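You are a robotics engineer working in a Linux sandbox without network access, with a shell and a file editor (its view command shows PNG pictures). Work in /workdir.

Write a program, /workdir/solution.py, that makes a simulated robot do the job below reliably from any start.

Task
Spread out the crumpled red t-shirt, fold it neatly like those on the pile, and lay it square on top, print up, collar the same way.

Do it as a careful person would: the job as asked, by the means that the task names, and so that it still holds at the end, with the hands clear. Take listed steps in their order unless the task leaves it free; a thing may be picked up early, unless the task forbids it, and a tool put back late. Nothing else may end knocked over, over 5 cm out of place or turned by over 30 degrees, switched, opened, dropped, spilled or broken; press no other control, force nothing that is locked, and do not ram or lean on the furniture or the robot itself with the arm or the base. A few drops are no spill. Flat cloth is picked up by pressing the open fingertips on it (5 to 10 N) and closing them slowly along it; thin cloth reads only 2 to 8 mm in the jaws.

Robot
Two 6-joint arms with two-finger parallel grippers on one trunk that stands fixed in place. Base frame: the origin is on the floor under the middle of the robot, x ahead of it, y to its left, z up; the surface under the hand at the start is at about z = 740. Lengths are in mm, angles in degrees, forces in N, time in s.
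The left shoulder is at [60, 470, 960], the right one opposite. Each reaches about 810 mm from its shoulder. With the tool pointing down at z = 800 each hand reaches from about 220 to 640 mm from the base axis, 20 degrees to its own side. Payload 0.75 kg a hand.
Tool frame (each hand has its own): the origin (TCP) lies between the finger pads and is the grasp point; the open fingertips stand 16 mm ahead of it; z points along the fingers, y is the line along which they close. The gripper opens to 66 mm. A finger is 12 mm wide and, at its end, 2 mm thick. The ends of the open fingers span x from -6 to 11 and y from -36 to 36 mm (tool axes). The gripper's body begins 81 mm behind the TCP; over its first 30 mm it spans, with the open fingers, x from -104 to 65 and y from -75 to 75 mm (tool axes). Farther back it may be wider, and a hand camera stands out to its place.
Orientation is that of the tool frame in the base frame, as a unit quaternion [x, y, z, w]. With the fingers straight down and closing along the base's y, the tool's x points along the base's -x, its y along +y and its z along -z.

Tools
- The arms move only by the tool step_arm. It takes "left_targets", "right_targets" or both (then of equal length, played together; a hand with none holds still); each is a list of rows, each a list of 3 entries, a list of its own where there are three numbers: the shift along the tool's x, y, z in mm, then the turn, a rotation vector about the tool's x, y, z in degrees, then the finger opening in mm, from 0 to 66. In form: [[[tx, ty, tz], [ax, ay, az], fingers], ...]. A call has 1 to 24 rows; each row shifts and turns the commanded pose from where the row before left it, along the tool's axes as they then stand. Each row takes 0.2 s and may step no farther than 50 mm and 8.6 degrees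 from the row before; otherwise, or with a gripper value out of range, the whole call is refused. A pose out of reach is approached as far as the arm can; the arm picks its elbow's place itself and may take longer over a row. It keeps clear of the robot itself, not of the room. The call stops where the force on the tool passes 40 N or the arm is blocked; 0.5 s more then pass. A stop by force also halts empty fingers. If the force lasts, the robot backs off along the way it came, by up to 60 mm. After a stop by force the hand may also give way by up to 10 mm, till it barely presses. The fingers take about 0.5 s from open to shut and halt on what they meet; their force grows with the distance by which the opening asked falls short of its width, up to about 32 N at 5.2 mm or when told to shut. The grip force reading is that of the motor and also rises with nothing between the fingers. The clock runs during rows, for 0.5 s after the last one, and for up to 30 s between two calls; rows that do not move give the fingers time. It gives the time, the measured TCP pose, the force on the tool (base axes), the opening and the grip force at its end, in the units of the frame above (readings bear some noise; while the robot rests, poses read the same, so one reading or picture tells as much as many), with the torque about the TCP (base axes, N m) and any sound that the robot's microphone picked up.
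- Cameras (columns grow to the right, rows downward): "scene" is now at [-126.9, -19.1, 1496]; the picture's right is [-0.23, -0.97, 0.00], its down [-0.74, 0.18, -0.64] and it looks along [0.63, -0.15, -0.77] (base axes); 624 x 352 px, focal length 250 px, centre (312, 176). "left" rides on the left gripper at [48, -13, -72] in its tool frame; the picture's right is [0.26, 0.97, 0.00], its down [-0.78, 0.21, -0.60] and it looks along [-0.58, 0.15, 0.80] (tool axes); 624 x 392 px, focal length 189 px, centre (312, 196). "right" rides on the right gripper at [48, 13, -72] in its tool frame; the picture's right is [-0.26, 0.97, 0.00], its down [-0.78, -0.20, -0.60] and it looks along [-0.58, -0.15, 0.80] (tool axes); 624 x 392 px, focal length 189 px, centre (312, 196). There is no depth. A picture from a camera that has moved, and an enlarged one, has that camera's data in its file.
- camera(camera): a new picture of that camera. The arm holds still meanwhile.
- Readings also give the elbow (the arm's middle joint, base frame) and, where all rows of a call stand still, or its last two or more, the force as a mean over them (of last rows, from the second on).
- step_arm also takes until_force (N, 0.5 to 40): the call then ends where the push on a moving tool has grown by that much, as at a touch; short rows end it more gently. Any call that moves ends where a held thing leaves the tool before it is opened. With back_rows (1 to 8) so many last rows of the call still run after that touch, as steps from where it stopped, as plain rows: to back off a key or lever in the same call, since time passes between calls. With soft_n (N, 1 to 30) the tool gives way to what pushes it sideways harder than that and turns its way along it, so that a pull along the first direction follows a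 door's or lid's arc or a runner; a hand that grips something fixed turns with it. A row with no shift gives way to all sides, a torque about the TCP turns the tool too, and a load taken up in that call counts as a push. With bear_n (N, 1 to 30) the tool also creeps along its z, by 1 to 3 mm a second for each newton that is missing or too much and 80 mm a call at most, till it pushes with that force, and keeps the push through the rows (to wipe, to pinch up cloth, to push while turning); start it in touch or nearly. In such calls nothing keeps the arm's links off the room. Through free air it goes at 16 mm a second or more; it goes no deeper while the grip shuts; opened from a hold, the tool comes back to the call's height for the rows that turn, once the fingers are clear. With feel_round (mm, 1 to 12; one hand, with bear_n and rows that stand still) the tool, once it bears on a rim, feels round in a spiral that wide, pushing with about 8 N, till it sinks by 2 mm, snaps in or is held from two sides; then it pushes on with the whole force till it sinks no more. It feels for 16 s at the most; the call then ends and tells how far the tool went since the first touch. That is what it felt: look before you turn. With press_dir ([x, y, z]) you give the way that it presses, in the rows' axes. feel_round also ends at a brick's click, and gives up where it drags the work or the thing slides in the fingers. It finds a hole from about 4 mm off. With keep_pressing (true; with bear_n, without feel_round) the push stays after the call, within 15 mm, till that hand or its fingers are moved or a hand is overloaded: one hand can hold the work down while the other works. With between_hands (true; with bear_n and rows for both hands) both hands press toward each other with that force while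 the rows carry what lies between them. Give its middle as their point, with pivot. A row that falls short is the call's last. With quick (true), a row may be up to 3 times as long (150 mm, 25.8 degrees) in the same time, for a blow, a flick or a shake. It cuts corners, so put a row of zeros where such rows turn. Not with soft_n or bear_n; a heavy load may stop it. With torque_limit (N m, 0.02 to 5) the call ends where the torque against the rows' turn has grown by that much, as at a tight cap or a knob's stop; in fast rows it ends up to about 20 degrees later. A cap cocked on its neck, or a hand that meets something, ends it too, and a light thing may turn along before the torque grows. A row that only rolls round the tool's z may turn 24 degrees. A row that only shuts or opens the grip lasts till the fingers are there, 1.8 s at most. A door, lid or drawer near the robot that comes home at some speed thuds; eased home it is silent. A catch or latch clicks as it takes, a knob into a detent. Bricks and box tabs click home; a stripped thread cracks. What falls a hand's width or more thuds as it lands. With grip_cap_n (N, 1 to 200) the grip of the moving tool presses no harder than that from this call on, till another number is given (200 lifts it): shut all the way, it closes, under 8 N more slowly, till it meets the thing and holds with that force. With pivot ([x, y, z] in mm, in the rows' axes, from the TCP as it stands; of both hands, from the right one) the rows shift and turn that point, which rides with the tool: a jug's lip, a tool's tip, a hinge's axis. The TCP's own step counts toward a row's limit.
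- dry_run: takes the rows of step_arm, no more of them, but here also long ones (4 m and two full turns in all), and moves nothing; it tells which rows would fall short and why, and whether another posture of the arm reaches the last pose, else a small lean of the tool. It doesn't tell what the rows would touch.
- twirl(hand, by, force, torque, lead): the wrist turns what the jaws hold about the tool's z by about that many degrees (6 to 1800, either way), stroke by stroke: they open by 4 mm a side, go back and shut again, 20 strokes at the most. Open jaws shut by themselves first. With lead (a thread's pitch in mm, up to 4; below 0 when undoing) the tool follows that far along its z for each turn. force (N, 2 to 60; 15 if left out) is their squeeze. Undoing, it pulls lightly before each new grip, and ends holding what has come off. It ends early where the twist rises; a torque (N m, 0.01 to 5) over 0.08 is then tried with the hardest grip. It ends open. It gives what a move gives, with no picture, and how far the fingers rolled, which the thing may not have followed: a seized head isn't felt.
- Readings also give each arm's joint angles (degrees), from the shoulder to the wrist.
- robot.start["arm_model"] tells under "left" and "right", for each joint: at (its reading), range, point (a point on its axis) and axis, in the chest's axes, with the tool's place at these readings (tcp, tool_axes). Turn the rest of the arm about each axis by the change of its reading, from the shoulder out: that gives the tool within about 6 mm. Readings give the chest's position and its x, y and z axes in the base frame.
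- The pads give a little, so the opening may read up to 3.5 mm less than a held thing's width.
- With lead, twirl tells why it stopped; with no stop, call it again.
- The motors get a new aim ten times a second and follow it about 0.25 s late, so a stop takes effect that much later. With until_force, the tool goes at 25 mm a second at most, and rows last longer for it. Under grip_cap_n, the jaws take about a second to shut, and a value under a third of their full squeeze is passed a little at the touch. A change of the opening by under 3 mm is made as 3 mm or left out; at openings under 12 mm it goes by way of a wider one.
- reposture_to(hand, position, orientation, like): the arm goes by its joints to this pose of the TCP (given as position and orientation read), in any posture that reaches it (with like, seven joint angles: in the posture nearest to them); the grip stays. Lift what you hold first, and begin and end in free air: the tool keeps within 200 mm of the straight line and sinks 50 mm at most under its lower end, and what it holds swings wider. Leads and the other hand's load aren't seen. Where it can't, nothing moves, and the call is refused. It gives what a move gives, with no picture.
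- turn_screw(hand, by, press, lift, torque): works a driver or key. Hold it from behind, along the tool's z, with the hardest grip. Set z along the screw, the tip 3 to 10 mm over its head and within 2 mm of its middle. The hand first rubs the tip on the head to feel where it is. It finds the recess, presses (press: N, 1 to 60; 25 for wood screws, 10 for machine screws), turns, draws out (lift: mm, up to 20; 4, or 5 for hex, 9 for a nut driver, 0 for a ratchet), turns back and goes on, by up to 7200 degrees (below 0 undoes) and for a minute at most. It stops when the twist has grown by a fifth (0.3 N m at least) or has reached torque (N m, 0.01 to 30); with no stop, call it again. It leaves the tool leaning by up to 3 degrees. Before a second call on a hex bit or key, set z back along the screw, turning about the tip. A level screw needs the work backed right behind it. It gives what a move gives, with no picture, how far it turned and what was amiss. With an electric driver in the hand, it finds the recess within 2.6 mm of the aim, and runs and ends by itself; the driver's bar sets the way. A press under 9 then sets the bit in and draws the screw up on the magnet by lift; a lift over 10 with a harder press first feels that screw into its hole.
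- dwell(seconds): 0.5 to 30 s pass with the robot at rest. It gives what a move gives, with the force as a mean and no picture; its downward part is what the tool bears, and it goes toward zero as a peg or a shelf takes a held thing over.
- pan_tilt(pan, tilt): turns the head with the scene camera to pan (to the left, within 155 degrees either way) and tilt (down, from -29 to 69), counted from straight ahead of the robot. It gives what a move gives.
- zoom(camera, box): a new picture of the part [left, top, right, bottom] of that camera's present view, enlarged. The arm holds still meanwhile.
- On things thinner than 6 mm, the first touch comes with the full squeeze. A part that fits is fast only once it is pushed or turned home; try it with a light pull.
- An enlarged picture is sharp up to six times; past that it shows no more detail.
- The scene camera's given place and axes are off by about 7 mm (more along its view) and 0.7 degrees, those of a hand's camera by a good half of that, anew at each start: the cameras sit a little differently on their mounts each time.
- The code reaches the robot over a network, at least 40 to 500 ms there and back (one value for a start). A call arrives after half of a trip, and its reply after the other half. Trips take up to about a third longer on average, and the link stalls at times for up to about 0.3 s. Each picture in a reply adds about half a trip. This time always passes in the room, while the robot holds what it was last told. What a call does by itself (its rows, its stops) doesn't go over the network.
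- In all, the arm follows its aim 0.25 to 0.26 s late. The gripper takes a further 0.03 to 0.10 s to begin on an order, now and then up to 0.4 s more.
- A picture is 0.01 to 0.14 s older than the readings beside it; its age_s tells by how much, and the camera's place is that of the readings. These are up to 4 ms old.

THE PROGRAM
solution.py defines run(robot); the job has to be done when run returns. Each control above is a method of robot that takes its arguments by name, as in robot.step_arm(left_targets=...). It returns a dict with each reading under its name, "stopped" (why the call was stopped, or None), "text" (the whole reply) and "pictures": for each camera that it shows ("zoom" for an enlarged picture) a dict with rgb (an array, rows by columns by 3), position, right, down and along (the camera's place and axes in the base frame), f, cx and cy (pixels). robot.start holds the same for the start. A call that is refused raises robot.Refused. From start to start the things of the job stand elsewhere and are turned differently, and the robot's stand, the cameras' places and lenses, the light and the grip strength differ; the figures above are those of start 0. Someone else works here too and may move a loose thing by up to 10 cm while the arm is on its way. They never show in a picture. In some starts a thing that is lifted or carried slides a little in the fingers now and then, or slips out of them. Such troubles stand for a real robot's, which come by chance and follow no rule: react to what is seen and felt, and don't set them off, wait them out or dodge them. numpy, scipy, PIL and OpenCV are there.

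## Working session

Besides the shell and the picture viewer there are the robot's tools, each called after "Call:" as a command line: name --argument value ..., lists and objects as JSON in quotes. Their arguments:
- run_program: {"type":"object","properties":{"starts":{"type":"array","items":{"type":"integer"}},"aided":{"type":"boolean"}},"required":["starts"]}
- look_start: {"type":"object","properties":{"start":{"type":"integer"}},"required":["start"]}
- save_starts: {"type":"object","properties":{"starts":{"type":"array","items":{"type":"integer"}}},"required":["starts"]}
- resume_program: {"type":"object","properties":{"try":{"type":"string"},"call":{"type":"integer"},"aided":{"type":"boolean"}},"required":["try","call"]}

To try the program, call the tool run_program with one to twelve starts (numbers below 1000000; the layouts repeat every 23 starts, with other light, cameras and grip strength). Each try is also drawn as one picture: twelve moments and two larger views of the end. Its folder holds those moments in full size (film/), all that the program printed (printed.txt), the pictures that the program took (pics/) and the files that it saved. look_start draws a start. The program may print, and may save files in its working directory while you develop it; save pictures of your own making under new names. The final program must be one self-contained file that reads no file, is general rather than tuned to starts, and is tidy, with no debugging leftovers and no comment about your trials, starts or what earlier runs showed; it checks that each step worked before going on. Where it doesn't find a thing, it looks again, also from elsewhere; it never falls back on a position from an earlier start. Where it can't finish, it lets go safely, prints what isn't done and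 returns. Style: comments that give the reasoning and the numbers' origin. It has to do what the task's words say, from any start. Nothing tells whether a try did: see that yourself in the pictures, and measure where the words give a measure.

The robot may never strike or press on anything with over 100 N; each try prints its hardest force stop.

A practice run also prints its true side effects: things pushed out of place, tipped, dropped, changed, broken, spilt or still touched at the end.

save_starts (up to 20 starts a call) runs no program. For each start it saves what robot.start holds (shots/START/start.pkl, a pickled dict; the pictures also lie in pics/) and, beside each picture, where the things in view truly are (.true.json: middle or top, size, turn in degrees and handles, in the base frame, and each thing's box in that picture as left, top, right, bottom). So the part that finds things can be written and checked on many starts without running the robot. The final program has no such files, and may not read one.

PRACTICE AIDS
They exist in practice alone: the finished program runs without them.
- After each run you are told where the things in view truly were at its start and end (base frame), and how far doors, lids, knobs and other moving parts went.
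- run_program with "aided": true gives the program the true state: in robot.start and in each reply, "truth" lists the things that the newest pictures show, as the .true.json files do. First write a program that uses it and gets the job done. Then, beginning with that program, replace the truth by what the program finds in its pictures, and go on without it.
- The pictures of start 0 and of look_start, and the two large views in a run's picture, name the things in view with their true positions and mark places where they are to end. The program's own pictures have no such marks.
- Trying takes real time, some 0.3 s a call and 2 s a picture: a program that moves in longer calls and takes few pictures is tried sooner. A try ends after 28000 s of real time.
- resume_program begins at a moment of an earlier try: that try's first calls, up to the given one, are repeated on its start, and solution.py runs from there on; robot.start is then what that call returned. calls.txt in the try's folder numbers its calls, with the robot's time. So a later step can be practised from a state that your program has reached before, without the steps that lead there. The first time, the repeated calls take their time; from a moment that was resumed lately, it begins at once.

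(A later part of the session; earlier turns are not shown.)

View /workdir/view/a.png

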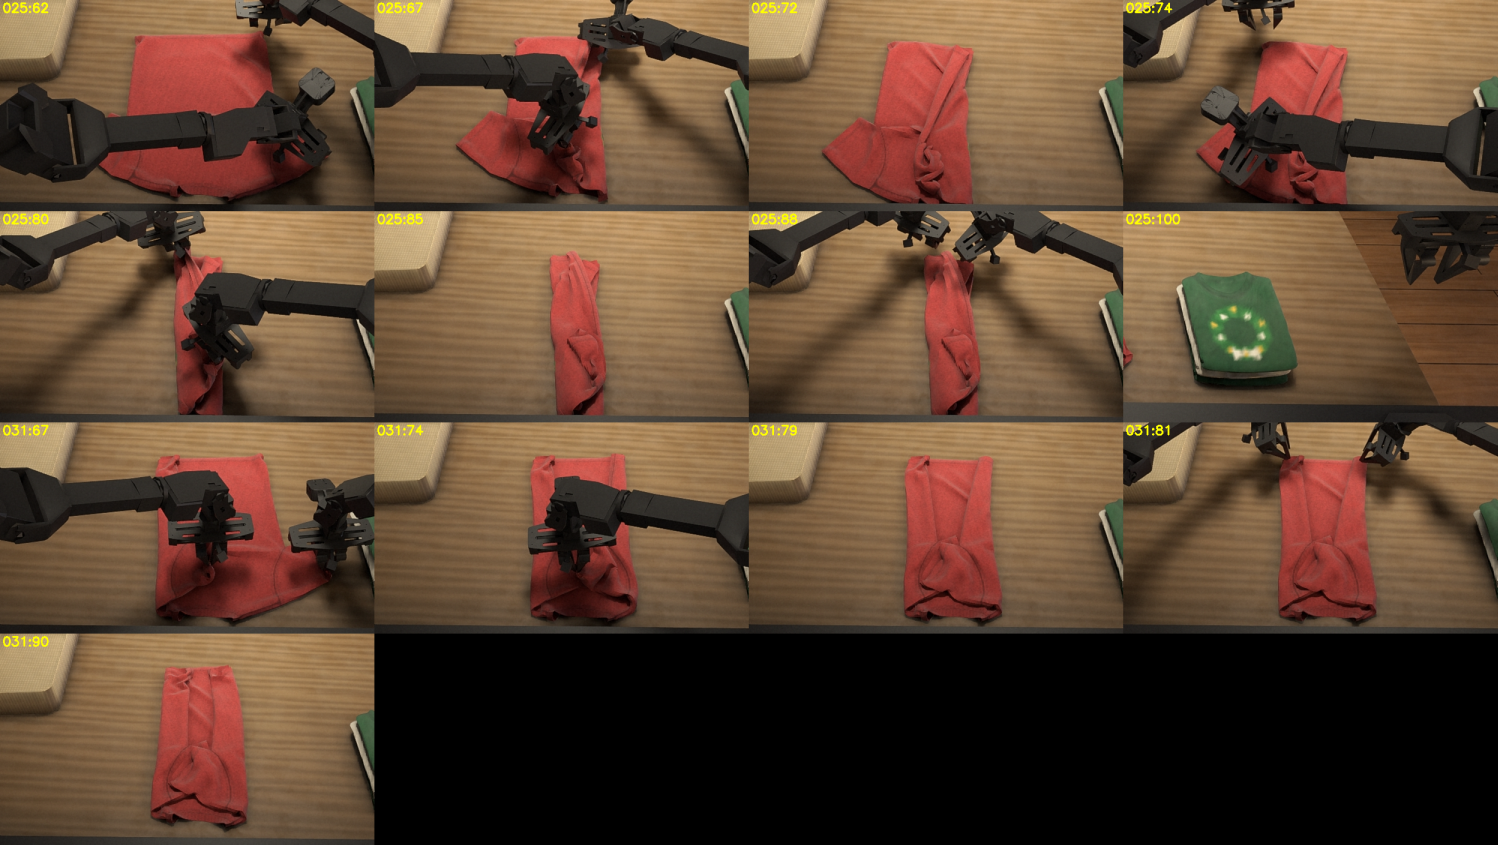

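```bash
cd /workdir && wc -l src/*.py && cat src/a_doc.py src/a_motion.py
```

```text
   13 src/a_doc.py
  207 src/a_motion.py
  273 src/b_vision.py
  614 src/c_job.py
   45 src/dev_log.py
 1152 total
"""Spread out the red t-shirt, fold it like those on the pile and lay it square on top.

1. The heap is hung from a corner and from the end that then trails, and laid out by this diagonal.
   That leaves neck and shoulders flat.
2. Hung from its shoulders, the shirt is laid out print down, with its collar toward the robot.
3. The sleeves are folded in and take the sides with them; the sides are drawn further in at the hem.
4. The shoulders are brought over the hem, which turns the print up and the collar away from the robot.
5. The packet keeps its shape only when carried by both sides, and the left hand does not reach the pile.
   So the pile is slid nearer, gets the packet, and is slid back to its place.

Every step begins with a look that checks the step before. Lengths are in mm and angles in degrees,
in the robot's base frame.
"""
from collections import namedtuple
from contextlib import suppress

import cv2
import numpy as np
from scipy import ndimage, optimize
from scipy.spatial.transform import Rotation as Rot

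LEFT, RIGHT = 'left', 'right'
HANDS = (LEFT, RIGHT)
SIDE = {LEFT: 1, RIGHT: -1}          # sign of y on each hand's own side
OTHER = {LEFT: RIGHT, RIGHT: LEFT}
SHOULDER = {hand: np.array([60., 470 * SIDE[hand], 960]) for hand in HANDS}
TABLE = 740.
TIP = np.array([3., 0, 15])          # middle of the fingertips, in the tool frame
DOWN = Rot.from_quat([0, 1, 0, 0])   # fingers down, closing along the base's y


class Setback(Exception):
    """A step did not work out; it is tried again from what is then seen."""


class Spoilt(Setback):
    """The shirt does not lie as this step needs it, and has to be spread out anew."""


def vec(*parts):
    return np.hstack(parts).astype(float)


def unit(v):
    return v / np.linalg.norm(v)


def direction(degrees):
    return np.array([np.cos(np.radians(degrees)), np.sin(np.radians(degrees))])


def bearing(v):
    return np.degrees(np.arctan2(v[1], v[0]))


def wrap(degrees, period=360):
    return (degrees + period / 2) % period - period / 2


# ---------------------------------------------------------------- the arms

def radial(hand, point):
    """Heading from the hand's shoulder to a point."""
    return bearing(np.asarray(point)[:2] - SHOULDER[hand][:2])


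def attitude(yaw, lean=0, toward=None):
    """Fingers down and closing across the heading yaw, then leant so that they point toward a heading."""
    axis = vec(direction((yaw if toward is None else toward) - 90), 0)
    return Rot.from_rotvec(axis * np.radians(lean)) * Rot.from_euler('z', yaw, degrees=True) * DOWN


def lean_of(rot):
    return np.degrees(np.arccos(np.clip(-rot.apply([0, 0, 1])[2], -1, 1)))


def steepest(tip):
    """The lean at which the gripper's body (65 mm to the side, 97 mm behind the tips) is 15 mm over the table."""
    return np.interp(tip[2] - TABLE, [0, 30, 70, 300], [46, 55, 66, 82])


def spare_reach(hand, tip, rot):
    """Reach left over at a pose, in mm.

    From the arm model: upper arm 306, forearm 300, wrist to TCP 200. The shoulder stops with the
    elbow 302 out and 46 up, so below that only the forearm reaches on.
    """
    wrist = tip - rot.apply(TIP + [0, 0, 200]) - SHOULDER[hand]
    out = np.hypot(wrist[0], wrist[1])
    if wrist[2] > 90:
        return 603 - np.hypot(out, wrist[2])
    return 300 - np.hypot(max(out - 302, 0), wrist[2] - 46)


Goal = namedtuple('Goal', 'tip rot gap', defaults=(None, None, None))   # None: as before


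def in_air(hand, tip, yaw=None, gap=None, lean=0, toward=None):
    """A goal that leans outward just as far as the reach asks; leaning in the arm's plane spares the wrist."""
    tip = vec(tip)
    out = radial(hand, tip)
    leans = np.arange(min(lean, steepest(tip)), steepest(tip) + 1, 2)
    rots = [attitude(out if yaw is None else yaw, each, out if toward is None else toward) for each in leans]
    spare = np.array([spare_reach(hand, tip, rot) for rot in rots])
    best = np.argmax(np.minimum(spare, 20))
    if spare[best] < 8:      # beyond reach: stop short in x, which keeps the hands' distance in y
        return in_air(hand, tip - [4, 0, 0], yaw, gap, lean, toward) if tip[0] > 250 else Goal(tip, rots[best], gap)
    return Goal(tip, rots[best], gap)


def within_reach(hand, goal):
    """The goal, leant outward by as little as keeps the wrist in reach; if that won't do, drawn in as well."""
    out = radial(hand, goal.tip)
    rots = [attitude(0, more, out) * DOWN.inv() * goal.rot for more in range(0, 40, 2)]
    rots = rots[:1] + [rot for rot in rots if lean_of(rot) <= steepest(goal.tip)]
    rot = max(rots, key=lambda each: min(spare_reach(hand, goal.tip, each), 7))
    return Goal(goal.tip - vec(direction(out), 0) * max(5 - spare_reach(hand, goal.tip, rot), 0), rot, goal.gap)


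def on_table(hand, point, yaw=None, lean=0):
    """A goal with both fingertips on a point of the table, as near the wished yaw as reach allows; else None."""
    tip, out = vec(point, TABLE), radial(hand, point)
    yaw = out if yaw is None else out + wrap(yaw - out, 180)
    for turned in np.linspace(yaw, out, 10):
        for leant in range(lean, 45, 2):
            # Both fingertips still press if the jaws tilt sideways by up to 5 degrees.
            skew = np.degrees(np.arcsin(min(5 / max(leant, 1), 1)))
            rot = attitude(turned, leant, turned + np.clip(out - turned, -skew, skew))
            if spare_reach(hand, tip, rot) > 8:
                return Goal(tip, rot)
    return None


class Arms:
    """Moves the fingertips along straight lines between goals given in the base frame."""

    def __init__(self, robot):
        self.robot = robot
        self.reading = robot.start
        self.bias = {hand: np.zeros(3) for hand in HANDS}
        self.asked = {}
        for hand in HANDS:
            gripping = self.reading[hand + '_grip_force'] > 2
            self.asked[hand] = Goal(self.tip(hand), self.rot(hand), 0 if gripping else min(self.gap(hand), 66))

    def rot(self, hand):
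        return Rot.from_quat(self.reading[hand + '_orientation'])

    def tip(self, hand):
        return vec(self.reading[hand + '_position']) + self.rot(hand).apply(TIP) + self.bias[hand]

    def yaw(self, hand):
        """The heading across which the fingers were last told to close."""
        return bearing(self.asked[hand].rot.apply([0, 1, 0])) - 90

    def correct(self, hand, by):
        """Note that the fingertips truly stand this much off from where they are read."""
        self.bias[hand] += by
        self.asked[hand] = self.asked[hand]._replace(tip=self.asked[hand].tip + by)

    def gap(self, hand):
        return self.reading[hand + '_finger_gap']

    def lag(self, hand):
        """How far the soft joints leave the fingertips from where they were sent."""
        return self.tip(hand) - self.asked[hand].tip

    def upward_force(self, hand):
        return self.reading[hand + '_contact_force'][2]

    def give(self, hand):
        """How far the arm yields to a newton from below: as a cantilever does, 1.4 mm at 650 from the shoulder."""
        return 1.4 * (np.linalg.norm((self.tip(hand) - SHOULDER[hand])[:2]) / 650) ** 3

    def holds(self, hand):
        """Empty jaws read 0; the shirt's two layers read 1 mm, and 2 when doubled."""
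        return self.asked[hand].gap == 0 and self.gap(hand) > 0.45

    def move(self, *ways, step=45):
        """Pass through the ways, each a dict of hand: Goal, in rows of at most step mm and 7.5 degrees."""
        hands = [hand for hand in HANDS if any(hand in way for way in ways)]
        track = [{hand: self.asked[hand] for hand in hands}]
        for way in ways:
            begin = track[-1]
            end = {hand: Goal(*(old if new is None else new for new, old in zip(way.get(hand, Goal()), begin[hand])))
                   for hand in hands}
            end = {hand: within_reach(hand, end[hand]) for hand in hands}
            shift = {hand: end[hand].tip - begin[hand].tip for hand in hands}
            turn = {hand: (begin[hand].rot.inv() * end[hand].rot).as_rotvec() for hand in hands}
            count = int(np.ceil(max(max(np.linalg.norm(shift[hand]) / step,
                                        np.degrees(np.linalg.norm(turn[hand])) / 7.5, 1) for hand in hands)))
            for part in np.arange(1, count + 1) / count:
                track.append({hand: Goal(begin[hand].tip + part * shift[hand],
                                         begin[hand].rot * Rot.from_rotvec(part * turn[hand]), end[hand].gap)
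                              for hand in hands})
        for first in range(0, len(track) - 1, 24):
            self.play(track[first:first + 25])

    def play(self, track):
        """One call of step_arm from the first pose of the track to its last."""
        rows = {}
        for hand in track[0]:
            poses = [(goal.tip - goal.rot.apply(TIP), goal.rot, goal.gap) for goal in (each[hand] for each in track)]
            rows[hand + '_targets'] = [
                [rot0.inv().apply(place - place0).tolist(), (rot0.inv() * rot).as_rotvec(degrees=True).tolist(), float(gap)]
                for (place0, rot0, _), (place, rot, gap) in zip(poses, poses[1:])]
        self.reading = self.robot.step_arm(**rows)
        self.asked.update(track[-1])
        strayed = any(np.linalg.norm(self.lag(hand)) > 50 for hand in track[0])
        if self.reading['stopped'] or 'out of reach' in self.reading['text'] or strayed:
            # The call ended early for both hands, so later rows start from where they stand.
            for hand in track[0]:
                nearest = min(track[1:], key=lambda each: np.linalg.norm(each[hand].tip - self.tip(hand)))
                self.asked[hand] = Goal(self.tip(hand), self.rot(hand), nearest[hand].gap)
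            raise Setback('a move ended early: %s' % (self.reading['stopped'] or 'out of reach'))

    @staticmethod
    def aside(hand):
        """Beside the work and out of the scene camera's way."""
        return Goal(vec(300, 470 * SIDE[hand], 980), attitude(0), 40)
```

```bash
cd /workdir && cat src/b_vision.py
```

```text
# ---------------------------------------------------------------- pictures

CELL = 2.                            # mm to a pixel of a plan view
CORNER = np.array([190., -560])      # base x, y of a plan view's first pixel
PLAN = CORNER + CELL * np.moveaxis(np.indices((300, 540)), 0, -1)   # base x, y of every pixel


class Picture:
    """A picture with its camera; fix turns the camera's axes by what calibration has found."""

    def __init__(self, data, fix=Rot.identity()):
        self.rgb = np.ascontiguousarray(data['rgb'])
        self.place = vec(data['position'])
        self.axes = fix.apply([data['right'], data['down'], data['along']])
        self.focal, self.centre = data['f'], vec(data['cx'], data['cy'])

    def project(self, points):
        seen = (np.asarray(points, float) - self.place) @ self.axes.T
        return self.centre + self.focal * seen[..., :2] / seen[..., 2:]

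    def ray(self, pixel):
        return unit(vec((pixel - self.centre) / self.focal, 1) @ self.axes)

    def sample(self, points):
        """The colours seen at a grid of points; black outside the picture."""
        pixels = (self.project(points) - 0.5).astype(np.float32)
        return cv2.remap(self.rgb, pixels[..., 0], pixels[..., 1], cv2.INTER_LINEAR)

    def plan(self, height):
        """The picture as seen from straight above, true for what lies at this height."""
        return self.sample(np.dstack([PLAN, np.full(PLAN.shape[:2], height)]))


def channels(rgb):
    return np.moveaxis(cv2.GaussianBlur(rgb.astype(np.float32), (0, 0), 0.7), -1, 0)


def is_red(rgb):
    """In any light the shirt's green lies a tenth of the way from its blue to its red, the wood's half way."""
    red, green, blue = channels(rgb)
    return (red > 30) & (green < 0.76 * red) & (green - blue < 0.29 * (red - blue))


def is_green(rgb):
    red, green, blue = channels(rgb)
    return (green > 25) & (green > 1.05 * red) & (green > 1.12 * blue)


def disc(radius):
    return cv2.getStructuringElement(cv2.MORPH_ELLIPSE, (2 * radius + 1,) * 2)


def opened(mask, radius):
    return cv2.morphologyEx(mask.astype(np.uint8), cv2.MORPH_OPEN, disc(radius)) > 0


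def closed(mask, radius):
    return cv2.morphologyEx(mask.astype(np.uint8), cv2.MORPH_CLOSE, disc(radius)) > 0


def largest(mask):
    labels, count = ndimage.label(mask)
    return labels == 1 + np.argmax(np.bincount(labels.ravel())[1:]) if count else mask


def area(mask):
    return mask.sum() * CELL ** 2


def at_points(plan, points):
    """A plan view's values at base x, y."""
    index = (np.asarray(points, float) - CORNER) / CELL
    return ndimage.map_coordinates(plan, np.moveaxis(np.atleast_2d(index), -1, 0), float, order=1, mode='nearest')


def outline(mask):
    """The outer boundary of a plan mask, in base x, y."""
    contours, _ = cv2.findContours(mask.astype(np.uint8), cv2.RETR_EXTERNAL, cv2.CHAIN_APPROX_NONE)
    return CORNER + CELL * max(contours, key=len)[:, 0, ::-1]


def shirt_in(rgb):
    """Masks of the shirt and of its green print; green that lies mostly outside the red's hull is something else."""
    red = largest(opened(is_red(rgb), 1))
    printed, hull = np.zeros_like(red), np.zeros(red.shape, np.uint8)
    if red.any():
        cv2.fillConvexPoly(hull, cv2.convexHull(np.argwhere(red)[:, ::-1]), 1)
    labels, _ = ndimage.label(closed(is_green(rgb), 3) & ~red)
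    for label in np.flatnonzero(np.bincount(labels.ravel())[1:] > 12) + 1:
        if hull[labels == label].mean() > 0.7:
            printed |= labels == label
    return ndimage.binary_fill_holes(closed(red | printed, 2)), printed


class Frame:
    """A place and heading on the table: v runs along the heading, u to the left of it."""

    def __init__(self, origin, heading):
        self.origin, self.heading = vec(origin), wrap(heading)
        self.axes = np.array([direction(heading + 90), direction(heading)])

    def place(self, u, v):
        return self.origin + np.stack(np.broadcast_arrays(u, v), -1) @ self.axes

    def local(self, points):
        return (points - self.origin) @ self.axes.T


# ---------------------------------------------------------------- the shirt

# Half of the flat shirt's outline, measured in plan views: u from the middle line, v from the hem.
HEM, ARMPIT, CUFF_LOW, CUFF_HIGH, SEAM = (153, 0), (156, 248), (195, 235), (255, 320), (148, 390)
HALF = np.array([(0, 0), HEM, ARMPIT, CUFF_LOW, CUFF_HIGH, SEAM, (62, 424), (53, 432), (28, 421), (0, 418)], float)
PATTERN = np.vstack([HALF, HALF[-2:0:-1] * [-1, 1]])


def trace(polygon, spacing=5):
    """Evenly spaced points round a polygon that runs anticlockwise, and their outward normals."""
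    points, normals = [], []
    for begin, end in zip(polygon, np.roll(polygon, -1, 0)):
        count = max(int(np.linalg.norm(end - begin) / spacing), 1)
        points += [begin + (end - begin) * (k + 0.5) / count for k in range(count)]
        normals += [unit(end - begin)[::-1] * [1, -1]] * count
    return np.array(points), np.array(normals)


FLAT_AREA = cv2.contourArea(PATTERN.astype(np.float32))
EDGE, NORMAL = trace(PATTERN)
YOKE = (EDGE[:, 1] > 255) | (abs(EDGE[:, 0]) > 200)    # sleeves, shoulders and neck
NECK = YOKE & (abs(EDGE[:, 0]) < 100)


class Sight:
    """The shirt as one picture shows it on the table."""

    def __init__(self, picture, height=TABLE + 4):
        self.picture = picture
        plan = picture.plan(height)
        self.mask, self.printed = shirt_in(plan)
        self.cut_off = (ndimage.binary_dilation(self.mask, iterations=2) & ~plan.any(2)).any()
        inside = self.mask.astype(np.uint8)
        self.depth = CELL * (cv2.distanceTransform(inside, cv2.DIST_L2, 5)
                             - cv2.distanceTransform(1 - inside, cv2.DIST_L2, 5) + 0.5 - inside)

    def matches(self, frame):
        """For each point of the pattern's edge, whether there is cloth just inside it and none just outside."""
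        inner, outer = (at_points(self.depth, frame.place(*(EDGE + by * NORMAL).T)) for by in (-6, 6))
        return (inner > 0) & (outer < 0)

    def edge(self, start, way):
        """The last point with cloth on a ray of up to 300 mm; its start if there is none."""
        points = start + np.arange(300)[:, None] * way
        return points[np.flatnonzero(vec(1, at_points(self.depth, points[1:])) > 0).max()]

    def sides(self, frame, vs):
        """The outline's left and right points, each as the median of those at these distances along a frame."""
        return np.array([np.median([self.edge(frame.place(0, v), sign * frame.axes[0]) for v in vs], 0) for sign in (1, -1)])

    def inward(self, point):
        """The way from a point toward the cloth around it."""
        around = PLAN[self.mask & (np.linalg.norm(PLAN - point, axis=2) < 30)]
        return unit(around.mean(0) - point + 1e-6) if len(around) else vec(0, 0)

    def settle(self, frame, part, slop=2):
        """Shift and turn the pattern till this part of its edge lies on the outline; stray points count little."""
        middle = EDGE[part].mean(0)

        def moved(pose):
            return Frame(Frame(pose[:2], pose[2]).place(*-middle), pose[2])

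        fit = optimize.least_squares(lambda pose: at_points(self.depth, moved(pose).place(*EDGE[part].T)),
                                     vec(frame.place(*middle), frame.heading), loss='cauchy', f_scale=slop,
                                     x_scale=[1, 1, 0.3], max_nfev=25)
        return moved(fit.x)

    def find_yoke(self):
        """The pattern's pose, heading away from the robot, that best explains the outline by neck, shoulders and sleeves."""
        coarse = cv2.resize(self.mask.astype(np.float32), None, fx=0.5, fy=0.5, interpolation=cv2.INTER_AREA)
        middle, reach = vec(0, 350), 70
        weights = np.interp(abs(EDGE[YOKE, 0]), (70, 150, 250), (3, 1.5, 0.5))      # sleeves seldom lie flat
        guesses = []
        for heading in range(-66, 67, 4):
            kernel = np.zeros((2 * reach + 1,) * 2, np.float32)
            for by, sign in ((-7, 1), (7, -1)):
                cells = Frame([0, 0], heading).place(*(EDGE + by * NORMAL - middle)[YOKE].T) / (2 * CELL)
                np.add.at(kernel, tuple(np.round(cells).astype(int).T + reach), sign * weights)
            score = cv2.filter2D(coarse, -1, kernel, borderType=cv2.BORDER_CONSTANT)
            best = np.array(np.unravel_index(score.argmax(), score.shape))
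            guesses.append((score.max(), heading, CORNER + CELL * (2 * best + 0.5)))
        frames = [self.settle(Frame(Frame(place, heading).place(*-middle), heading), YOKE)
                  for _, heading, place in sorted(guesses, key=lambda guess: -guess[0])[:6]]
        return max(frames, key=lambda frame: self.matches(frame)[YOKE] @ weights)


# ---------------------------------------------------------------- folded shirts

PILE_TOP = TABLE + 62                # three folded shirts of about 21 mm
PILE_SIZE = vec(175, 215)            # of its top face, across and along; the rounded edges add 7 all round
NEAT_SIZE = PILE_SIZE + 14


def fit_box(mask, rough, straight=2):
    """Frame and size of the rectangle that a folded shirt fills, with a heading near a rough one.

    The heading is taken from so many of its sides, in the order right, left, near.
    """
    edge = outline(mask)

    def sides(heading):
        """Per side, the offsets of the outline's points along its middle part."""
        local = Frame(edge.mean(0), heading).local(edge)
        part = 2 * (local - local.min(0)) / np.ptp(local, axis=0) - 1
        return [local[(abs(part[:, 1 - axis]) < 0.75) & (sign * part[:, axis] > 0.55), axis] for axis in (0, 1) for sign in (-1, 1)]

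    def roughness(heading):
        return sum(abs(side - np.median(side)).mean() if len(side) else np.inf for side in sides(heading)[:straight])

    heading = min(rough + np.arange(-15, 15.1, 0.5), key=roughness)
    right, left, near, far = (np.median(side) if len(side) else 0 for side in sides(heading))
    low, high = vec(right, near), vec(left, far)
    return Frame(Frame(edge.mean(0), heading).place(*(low + high) / 2), heading), high - low


def sticks_out(mask, frame, size):
    """How far a mask passes the right, left and near side of a rectangle; at the far side stands the collar."""
    u, v = frame.local(outline(mask)).T
    return max(abs(u).max() - size[0] / 2, -v.min() - size[1] / 2)


def find_pile(picture):
    """The frame at the middle of the pile's top shirt, heading for its collar; None if it is not in full view."""
    plan = picture.plan(PILE_TOP - 8)     # the outline seen is that of the rounded edge, a little under the top
    top = largest(opened(ndimage.binary_fill_holes(closed(largest(opened(is_green(plan), 2)), 1)), 6))
    if not 0.75 < area(top) / PILE_SIZE.prod() < 1.25:
        return None
    extent, angle = cv2.minAreaRect(outline(top).astype(np.float32))[1:]
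    pile, size = fit_box(top, angle + (90 if extent[1] > extent[0] else 0))
    if abs(size - PILE_SIZE).max() > 22:
        return None
    # The print's pale dots and bow lie toward the fold, away from the collar.
    red = channels(plan)[0]
    pale = top & (red > 1.6 * np.median(red[top])) & (ndimage.distance_transform_edt(top) > 6)
    if pale.any() and pile.local(PLAN[pale])[:, 1].mean() > 0:
        return Frame(pile.origin, pile.heading + 180)
    return pile


# ---------------------------------------------------------------- the robot and the table in pictures

def find_fingertip(picture, empty, tip, rot):
    """The pixel of a shut gripper's tip, given the same view without it; None if it is not near where it is read."""
    expected = picture.project(tip)
    along = unit(expected - picture.project(tip - rot.apply([0, 0, 30])))
    now, before = channels(picture.rgb), channels(empty.rgb)
    # The black fingers leave under half of the light that the table or the shirt gave; their shadow leaves more.
    nearby = np.hypot(*(np.indices(now.shape[1:]) - expected[::-1, None, None])) < 40
    finger = largest(nearby & (now[0] < 0.5 * before[0]))
    pixels = np.argwhere(finger)[:, ::-1] + 0.5
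    if len(pixels) < 60:
        return None
    ahead = pixels @ along
    found = pixels[ahead > ahead.max() - 1.5].mean(0)
    return found if np.linalg.norm(found - expected) < 32 else None


def find_near_edge(sight):
    """The least x at which the table is seen: it ends there, or the robot's grey plate hides the rest."""
    red, _, blue = channels(sight.picture.plan(TABLE))
    free = (abs(PLAN[0, :, 1] - 60) < 230) & (sight.depth[:70].max(0) < -20)
    warmth = np.median((red - blue)[:70, free], axis=1)
    return PLAN[np.flatnonzero(vec(0, warmth) < 0.55 * np.median(warmth[50:])).max(), 0, 0]
```

```bash
cd /workdir && sed -n 1,420p src/c_job.py
```

```text
# ---------------------------------------------------------------- looking and handling

WORK_BOX = [200, -270, TABLE], [740, 380, TABLE + 20]
PILE_BOX = [190, -560, TABLE], [640, -110, PILE_TOP + 30]
WHOLE_BOX = [190, -560, TABLE], [790, 520, PILE_TOP]


class Worker:
    """The robot's eye and hands, and what it can do with cloth."""

    def __init__(self, robot):
        self.robot, self.arms = robot, Arms(robot)
        self.fix = Rot.identity()
        self.view = None

    def turn_head(self, pan=0, tilt=45):
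        self.robot.pan_tilt(pan=pan, tilt=tilt)
        self.view = Picture(self.robot.camera(camera='scene')['pictures']['scene'])

    def zoom(self, low, high):
        """An enlarged picture of the box between two corners."""
        pixels = self.view.project(np.array(np.meshgrid(*zip(low, high))).reshape(3, -1).T)
        size = vec(self.view.rgb.shape[1::-1])
        box = vec(np.clip(pixels.min(0), 0, size - 20), np.clip(pixels.max(0), 20, size))
        return Picture(self.robot.zoom(camera='scene', box=box.astype(int).tolist())['pictures']['zoom'], self.fix)

    def search(self, what, find, box):
        """What find makes of a picture of the box; failing that, of the whole table with the head turned about."""
        found = find(self.zoom(*box))
        if found is None:
            for pan, tilt in ((0, 45), (-25, 52), (25, 52), (0, 62)):
                self.turn_head(pan, tilt)
                found = find(self.zoom(*WHOLE_BOX))
                if found is not None:
                    break
            self.turn_head()
        if found is None:
            raise Setback('%s is not in sight' % what)
        return found

    def find_shirt(self, height=TABLE + 4, box=WORK_BOX):
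        def find(picture):
            sight = Sight(picture, height)
            return sight if area(sight.mask) > 0.1 * FLAT_AREA and not sight.cut_off else None

        return self.search('the red shirt', find, box)

    def glance(self, height=TABLE + 4):
        """As much of the shirt as shows past the hands."""
        sight = Sight(self.zoom(*WORK_BOX), height)
        if not sight.mask.any():
            raise Setback('the red shirt is hidden')
        return sight

    def calibrate(self):
        """Make the scene camera and the hands agree, by showing it the shut fingertips from the side."""
        arms = self.arms
        box = [250, -230, TABLE], [640, 230, TABLE + 100]
        empty = self.zoom(*box)
        shown = []
        for x in (310, 560, 400, 480):
            arms.move(*({hand: Goal(vec(x, 80 * SIDE[hand], z), attitude(-80 * SIDE[hand], 42), 0) for hand in HANDS}
                        for z in (870, 835)))
            picture = self.zoom(*box)
            for hand in HANDS:
                pixel = find_fingertip(picture, empty, arms.tip(hand), arms.rot(hand))
                if pixel is not None:
                    shown.append((hand, arms.tip(hand) - picture.place, picture.ray(pixel)))
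            if all(sum(whose == hand for whose, _, _ in shown) >= 2 for hand in HANDS):
                break
        if {whose for whose, _, _ in shown} == set(HANDS):
            # What the hands have in common is the camera's error; what is left over is each hand's own.
            self.fix = Rot.align_vectors([sum(unit(read) for _, read, _ in shown)], [sum(ray for _, _, ray in shown)])[0]
            for hand in HANDS:
                rays = [(read, self.fix.apply(ray)) for whose, read, ray in shown if whose == hand]
                arms.correct(hand, np.mean([ray * read[2] / ray[2] - read for read, ray in rays], 0))
        LOG('calibrated', len(shown), self.fix.as_rotvec(degrees=True).round(2), {h: b.round() for h, b in arms.bias.items()})  #DEV
        self.step_aside()

    def step_aside(self, *hands):
        """Up and apart first: hands that lean toward each other would meet if they were set upright there."""
        tips = {hand: self.arms.asked[hand].tip for hand in hands or HANDS}
        self.arms.move({hand: Goal(tip + [0, 0, np.clip(830 - tip[2], 0, 90)]) for hand, tip in tips.items()},
                       {hand: Goal(vec(tip[0], tip[1] + 60 * SIDE[hand], max(tip[2], 890))) for hand, tip in tips.items()},
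                       {hand: self.arms.aside(hand) for hand in tips})

    def pinch(self, goals, sight, gap=36, inward=0):
        """Pinch the cloth at each hand's goal; a hand that comes up empty tries again further into the cloth."""
        arms = self.arms
        if any(goal is None for goal in goals.values()):
            raise Spoilt('a hand does not reach the place to pinch')
        for attempt in range(3):
            arms.move({hand: Goal(goal.tip + [0, 0, 100], goal.rot, gap) for hand, goal in goals.items()},
                      {hand: Goal(goal.tip + [0, 0, 45 + (gap > 60) * 15]) for hand, goal in goals.items()})
            if attempt == 0 and area(opened(self.glance().mask & (sight.depth < -14), 3)) > 900:
                raise Setback('the shirt has been moved')
            self.press_and_shut(goals, gap, inward)
            goals = {hand: goal._replace(tip=goal.tip + vec(8 * sight.inward(goal.tip[:2]), 0))
                     for hand, goal in goals.items() if not arms.holds(hand)}
            if not goals:
                return
        raise Setback('the fingers get no hold of the cloth')

    def press_and_shut(self, goals, gap, inward):
        """Press the open fingertips down with about 7 N and shut them, moving inward by so much meanwhile."""
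        arms = self.arms
        # Of jaws that lean sideways one finger touches first, and the hand has to sink by as much while they shut.
        sink = {hand: abs(goal.rot.apply([0, gap / 2, 0])[2]) for hand, goal in goals.items()}
        # The joints' lag and friction stay as they are for as long as the hands go on sinking.
        friction = {hand: arms.upward_force(hand) for hand in goals}
        give = {hand: arms.give(hand) for hand in goals}
        arms.move({hand: Goal(goal.tip - arms.lag(hand) + [0, 0, sink[hand] + 3 - 3 * give[hand]]) for hand, goal in goals.items()},
                  step=25)
        for _ in range(4):
            push = {hand: arms.upward_force(hand) - friction[hand] for hand in goals}
            deeper = {hand: arms.asked[hand].tip - [0, 0, np.clip((7 - push[hand]) * give[hand] + 2 * (push[hand] < 2), -3, 12)]
                      for hand in goals}
            if min(push.values()) > 2.5:
                break
            arms.move({hand: Goal(tip) for hand, tip in deeper.items()})
        wait = {hand: Goal() for hand in goals}
        arms.move({hand: Goal(tip) for hand, tip in deeper.items()},
                  {hand: Goal(tip - [0, inward * SIDE[hand], sink[hand] + 1], gap=0) for hand, tip in deeper.items()}, wait, wait)

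    def carry(self, *ways, step=45):
        self.arms.move(*ways, step=step)
        for hand in ways[-1]:
            if not self.arms.holds(hand):
                raise Setback('the cloth has slipped from the %s hand' % hand)

    def steer(self, *ways, step=35):
        """Carry through the ways one by one, each time allowing for the lag that the one before ended with."""
        for way in ways:
            self.carry({hand: goal._replace(tip=goal.tip - np.clip(self.arms.lag(hand), -25, 25)) for hand, goal in way.items()},
                       step=step)

    def turn_over(self, paths, drop):
        """Carry each hand's pinch along an arc from one point to another, ending drop above the table."""
        def at(hand, angle):
            (begin, end), part = paths[hand], (1 - np.cos(angle)) / 2
            # Flatter than a half circle, so that the flap never gets taut and pulls at the rest.
            height = max(12 + 0.28 * np.linalg.norm(end - begin), 38) * np.sin(angle) + drop * angle / np.pi
            return Goal(vec(begin + part * (end - begin), TABLE + height), self.arms.asked[hand].rot)

        self.carry(*({hand: at(hand, angle) for hand in paths} for angle in np.linspace(0, np.pi, 7)[1:]), step=35)

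    def let_go(self, *hands):
        self.arms.move({hand: Goal(gap=30) for hand in hands})
        self.step_aside(*hands)

    def wipe_off(self, wipes):
        """Let go on the move: the cloth's end stands upright in the jaws, and the trailing finger lays it flat."""
        tips = {hand: self.arms.asked[hand].tip for hand in wipes}
        self.arms.move(*({hand: Goal(tips[hand] + vec(part * wipes[hand], up), gap=24) for hand in wipes}
                         for part, up in ((0.05, 0), (0.2, 0), (0.55, 0), (1, 0), (1.1, 40))))
        self.step_aside(*wipes)


def pair(x, y, z, span, square=False):
    """Both hands abreast in the air, span apart; if square, closing along x and leaning straight ahead."""
    def goal(hand, ahead):
        tip = [ahead, y + SIDE[hand] * span / 2, z]
        return in_air(hand, tip, -90 * SIDE[hand], toward=0) if square else in_air(hand, tip)

    reached = min(goal(hand, x).tip[0] for hand in HANDS)
    return {hand: goal(hand, reached) for hand in HANDS}


def facing(frame, span, v, z, yaw):
    """Both hands side by side over a frame that heads away from the robot, each turned by yaw toward the other."""
    return {hand: in_air(hand, vec(frame.place(SIDE[hand] * span / 2, v), z), frame.heading - yaw * SIDE[hand],
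                         lean=22, toward=frame.heading - 0.8 * yaw * SIDE[hand]) for hand in HANDS}


def astride(frame, span, v, z):
    """Both hands at the sides of such a frame, closing across it; leaning apart keeps their 150 mm rails clear."""
    return {hand: Goal(vec(frame.place(SIDE[hand] * span / 2, v), z), attitude(frame.heading, lean, frame.heading - 40 * SIDE[hand]))
            for hand, lean in ((LEFT, 32), (RIGHT, 26))}


# ---------------------------------------------------------------- the job

GRIP_U, GRIP_V = 148, 372            # where the shoulders are pinched: at the seams, 18 mm inside their edge
FOLD = 86                            # the side folds' distance from the middle line; they end up some 5 mm wider
ROOM = PILE_SIZE[0] / 2 + 12 + CUFF_HIGH[0]     # from the pile's middle to that of a spread shirt beside it


class Job(Worker):
    def __init__(self, robot):
        super().__init__(robot)
        self.home = self.pile = None     # the pile's frame where it belongs, and where it was last seen
        self.near = self.middle = 0      # where the table begins in x, and the y along which the work is done
        self.line = None                 # the shirt's frame: from the middle of its hem toward the robot
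        self.length = 0                  # of the shirt with its sides folded in
        self.laid = False                # whether the shirt has been put on the pile
        self.restarts = 0

    def demand(self, met, what):
        """Begin anew if the shirt is not as it should be; after two new beginnings, make the best of it."""
        LOG('demand', what, met)  #DEV
        if not met and self.restarts < 2:
            raise Spoilt(what)

    def prepare(self):
        self.turn_head()
        self.step_aside()
        self.calibrate()
        self.near = find_near_edge(self.find_shirt())
        self.home = self.look_at_pile()
        LOG('pile', self.pile.origin, self.pile.heading, 'near', self.near); dump(self)  #DEV

    # ------------------------------------------------------------ the pile

    def look_at_pile(self):
        if self.laid:
            self.pile = fit_box(self.find_shirt(PILE_TOP + 14, PILE_BOX).mask, self.pile.heading, 3)[0]
        else:
            self.pile = self.search('the pile', find_pile, PILE_BOX)
        LOG('pile at', self.pile.origin.round(), round(self.pile.heading))  #DEV
        return self.pile

    def move_pile(self, goal, slack):
        """Slide the pile sideways till it is within slack of a frame: both open fingers push low on its bottom shirt."""
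        arms, short = self.arms, 0
        for attempt in range(3):
            pile = self.pile
            miss = pile.local(goal.origin)[0]
            if abs(miss) < slack and abs(wrap(goal.heading - pile.heading)) < 20:
                return
            sign = np.sign(miss)
            short = np.clip(miss, -25, 25) + short if attempt and miss * short >= 0 else 0

            def at(frame, clear, z):
                point = frame.place(-sign * (NEAT_SIZE[0] / 2 + clear), 0)
                return {RIGHT: Goal(vec(point, z), attitude(frame.heading + 90 * sign, 35), 66)}

            arms.move(at(pile, 35, 900), at(pile, 35, TABLE + 32))
            z = TABLE + 9 - arms.lag(RIGHT)[2]
            end = Frame(goal.place(short, 0), goal.heading)
            # The arm sinks by the joints' friction once it moves sideways, so it is sent a little higher.
            arms.move(at(pile, 35, z), at(pile, 7, z + 6), at(end, 0, z + 8), at(end, 0, z + 8), at(end, 30, z + 16), step=16)
            arms.move(at(end, 42, 900), {RIGHT: arms.aside(RIGHT)})
            self.look_at_pile()

    def make_room(self):
        """Both arms reach best at y = 0, so the pile has to stand a sleeve's length to the right of that."""
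        self.look_at_pile()
        if self.pile.origin[1] > 12 - ROOM:
            self.move_pile(Frame([self.home.origin[0], min(self.home.origin[1], -ROOM)], self.home.heading), 12)
        self.middle = max(self.pile.origin[1] + ROOM, 0)

    # ------------------------------------------------------------ spreading out

    def spread_out(self):
        """Work on the shirt till it lies flat and print down, with its collar toward the robot."""
        self.make_room()
        lays = 0
        for _ in range(7):
            sight = self.find_shirt()
            frame = sight.find_yoke()
            fits = sight.matches(frame)
            # Heaps fit a third of the yoke's outline by chance, a flat yoke two thirds of it.
            laid_out = abs(wrap(frame.heading - 180)) < 20 and area(sight.mask) > 0.7 * FLAT_AREA
            yoke_shows = fits[NECK].mean() > 0.45 and (fits[YOKE].mean() > 0.52 or laid_out)
            LOG('spread', frame.origin.round(), round(frame.heading), 'yoke', fits[YOKE].mean().round(2), 'neck', fits[NECK].mean().round(2), 'area', area(sight.mask) / FLAT_AREA, 'print', area(sight.printed))  #DEV
            if laid_out and area(sight.printed) > 2000:
                # Print up. Taken by its right sleeve with the left hand, it comes out the other way round.
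                self.shake_out(sight, LEFT, self.nearest_reached(LEFT, sight, frame.place(*CUFF_HIGH)))
                lays = 0
            elif laid_out and self.lies_flat(sight, frame, lenient=lays >= 2):
                return
            elif yoke_shows and lays < 3 and all(self.shoulder_goals(frame).values()):
                self.lay_by_shoulders(sight, frame)
                lays += 1
            else:
                self.shake_out(sight, *self.sharpest_corner(sight))
                lays = 0
        raise Setback('the shirt does not come to lie flat')

    def lies_flat(self, sight, frame, lenient=True):
        """Whether the shirt shows nearly all of its area and both sleeves; notes its middle line."""
        frame = sight.settle(frame, np.ones(len(EDGE), bool), slop=10)
        neck = sight.settle(frame, YOKE & (abs(EDGE[:, 0]) < 170), slop=4).place(0, 418)
        low = sight.sides(frame, (40, 70, 100)).mean(0)
        self.line = Frame(sight.edge(low, unit(low - neck)), bearing(neck - low))
        u, v = self.line.local(outline(sight.mask)).T
        LOG('line', self.line.origin.round(), round(self.line.heading, 1), 'u', u.min().round(), u.max().round(), 'v', v.max().round())  #DEV
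        return (area(sight.mask) > (0.84 if lenient else 0.9) * FLAT_AREA and min(u.max(), -u.min()) > (205 if lenient else 222)
                and v.max() > 385 and abs(self.line.place(0, 200)[1] - self.middle) < 50)

    def nearest_reached(self, hand, sight, point):
        """The point just inside the shirt's outline that is nearest to this one, of those that the hand reaches."""
        edge = outline(sight.mask)
        for each in edge[np.argsort(np.linalg.norm(edge - point, axis=1))][::4]:
            if on_table(hand, each):
                return each + 14 * sight.inward(each)
        raise Setback('the shirt is out of reach')

    def sharpest_corner(self, sight):
        """A hand and the point for it to pinch: folds are round, so a sharp corner is likely the shirt's own."""
        edge = outline(sight.mask)
        cloth = sight.mask.astype(np.float32)
        blunt = np.mean([at_points(cv2.filter2D(cloth, -1, disc(r) / disc(r).sum()), edge) for r in (6, 10, 16, 25)], 0)
        # The pile hides the table for 60 mm behind it, and the fingers need room beside it.
        free = (abs(self.pile.local(edge) - [0, 25]) > NEAT_SIZE / 2 + [35, 60]).any(1) & (edge[:, 0] > self.near)
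        for hand in HANDS if edge[:, 1].mean() > -130 else HANDS[::-1]:
            for index in np.argsort(blunt + np.linalg.norm(edge - SHOULDER[hand][:2], axis=1) / 8000)[:len(edge) // 2]:
                point = edge[index] + 14 * sight.inward(edge[index])
                if free[index] and on_table(hand, point):
                    return hand, point
        raise Setback('the shirt is out of reach')

    def shake_out(self, sight, hand, point):
        """Lay the shirt out by the diagonal that begins at this point."""
        self.pinch({hand: on_table(hand, point)}, sight)
        side, other = SIDE[hand], OTHER[hand]
        x, y = max(365, self.near + 110), -45 if hand == LEFT else 90
        # The diagonal is 520 long: at 560 over the table all hangs free. Lowered sideways, the lowest end trails.
        self.carry({hand: in_air(hand, vec(point, TABLE + 150))}, {hand: in_air(hand, [x, y, TABLE + 560])})
        self.carry({hand: in_air(hand, [x, y + 50 * side, TABLE + 530])}, {hand: in_air(hand, [x, y + 220 * side, TABLE + 370])})
        sight = self.glance()
        edge = outline(sight.mask)
        edge = edge[np.linalg.norm(edge - edge[np.argmin(edge[:, 1] * side)], axis=1) < 160]
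        # Of that end the far side is taken, which the camera sees without the hanging part in the way.
        outward = direction(-50 * side)
        self.pinch({other: on_table(other, edge[np.argmax(edge @ outward)] - 14 * outward)}, sight)
        x, y = self.near + 60, self.middle + 30
        span = self.stretch(y)
        self.carry(pair(x + 270, y, 1080, span), pair(x + 40, y, 825, span), pair(x, y, 765, span))
        self.let_go(*HANDS)

    def stretch(self, y):
        """Raise both hands and part them till the cloth between them is nearly straight; gives their distance."""
        x = 600
        span = np.linalg.norm(self.arms.tip(LEFT) - self.arms.tip(RIGHT))
        self.carry(pair(480, y, 1090, span - 20), pair(x, y, 1140, span))
        zs, ys = np.meshgrid(np.arange(1220, 700, -CELL), np.arange(-300, 420, CELL), indexing='ij')
        for _ in range(3):
            upright = self.zoom([x, -250, TABLE], [x, 380, 1200]).sample(np.dstack([np.full_like(ys, x), ys, zs]))
            mask = largest(opened(is_red(upright), 1))
            between = (abs(ys[0] - y) < span / 8) & mask.any(0)
            if not between.any():
                raise Setback('the shirt is not seen hanging')
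            sag = np.mean([self.arms.tip(hand)[2] for hand in HANDS]) - np.median(zs[mask.argmax(0), 0][between])
            slack = 8 * max(sag, 0) ** 2 / (3 * span)     # a parabola's length beyond its chord
            LOG('span', span, 'sag', sag, 'slack', slack)  #DEV
            if slack < 12 or span >= 490:
                break
            span = min(span + 0.75 * slack, 490)
            self.carry(pair(x, y, 1140, span))
        return span

    @staticmethod
    def shoulder_goals(frame):
        points = sorted(frame.place([-GRIP_U, GRIP_U], GRIP_V), key=lambda point: -point[1])
        return {hand: on_table(hand, point, frame.heading + 90) for hand, point in zip(HANDS, points)}

    def lay_by_shoulders(self, sight, frame):
        """Hang the shirt from its shoulders and lay it toward the robot, so that the hem trails flat."""
        goals = self.shoulder_goals(frame)
        self.pinch(goals, sight, 40)
        end = self.near + 420 - GRIP_V

        def at(ahead, height):
            return pair(end + ahead, self.middle, TABLE + height, 2 * GRIP_U + 8, square=True)

        self.carry({hand: in_air(hand, goal.tip + [0, 0, 120], self.arms.yaw(hand)) for hand, goal in goals.items()},
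                   at(250, 340), at(GRIP_V + 45, GRIP_V + 40))
        SNAP(self, (600, -250, 740), (700, 380, 1200))  #DEV
        self.carry(at(GRIP_V + 45, GRIP_V + 8), at(GRIP_V - 15, GRIP_V - 40), at(90, 75), at(30, 25), at(0, 10))
        self.let_go(*HANDS)

    @staticmethod
    def hem_corners(sight):
        """The far left and right corners, if they are as far apart as the hem's and joined by a straight edge."""
        edge = outline(sight.mask)
        corners = {hand: edge[np.argmax(edge @ [1, 0.8 * SIDE[hand]])] for hand in HANDS}
        across = corners[LEFT] - corners[RIGHT]
        straight = abs(at_points(sight.depth, np.linspace(*corners.values(), 12))).max() < 25
        LOG('hem corners', corners, np.linalg.norm(across), straight)  #DEV
        return corners if straight and 235 < np.linalg.norm(across) < 345 else None

    def lay_by_hem(self, sight, corners):
        """Hang the shirt from the hem's corners and lay it away from the robot, so that neck and sleeves trail flat."""
        hem = Frame((corners[LEFT] + corners[RIGHT]) / 2, bearing(corners[LEFT] - corners[RIGHT]) - 90)
        for inset in range(14, 60, 4):       # no farther from the hem than reach demands
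            points = {hand: corners[hand] - [13 * SIDE[hand], inset] @ hem.axes for hand in HANDS}
            if all(on_table(hand, points[hand]) for hand in HANDS):
                break
        self.pinch({hand: on_table(hand, points[hand], hem.heading - 25 * SIDE[hand]) for hand in HANDS}, sight, 30)

        def at(x, height):
            return {hand: in_air(hand, [x, self.middle + SIDE[hand] * 132, TABLE + height], -25 * SIDE[hand]) for hand in HANDS}

        self.carry({hand: Goal(vec(points[hand] - [40, 0], TABLE + 110)) for hand in HANDS}, at(450, 480))
        SNAP(self, (400, -300, 740), (500, 380, 1250))  #DEV
        # Turning back without a pause swings the collar out behind, so that it does not roll under as it lands.
        end = 689 - inset
        self.carry(at(250, 464 - inset), at(300, 399 - inset), at(end - 60, 50), at(end - 20, 20), at(end, 10))
        self.wipe_off({hand: vec(0, 16 * SIDE[hand]) for hand in HANDS})

    def free_sleeves(self, sight):
        """Lift the flat shirt's shoulders till the sleeves hang free, and lay them down again."""
        line = self.line

        def at(v, height):
            return {hand: in_air(hand, vec(line.place(-SIDE[hand] * 143, v), TABLE + height), line.heading + 90 * SIDE[hand], toward=0)
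                    for hand in HANDS}

        self.pinch({hand: on_table(hand, line.place(-SIDE[hand] * 140, GRIP_V + 2), line.heading + 90) for hand in HANDS}, sight, 36)
        self.carry(at(GRIP_V - 30, 60), at(GRIP_V - 190, 200))
        SNAP(self, (400, -300, 740), (500, 380, 1050))  #DEV
        self.carry(at(GRIP_V - 70, 72), at(GRIP_V - 22, 25), at(GRIP_V + 2, 10))
        self.wipe_off({hand: 25 * line.axes[1] for hand in HANDS})

    # ------------------------------------------------------------ folding

    def fold_sleeves(self):
```

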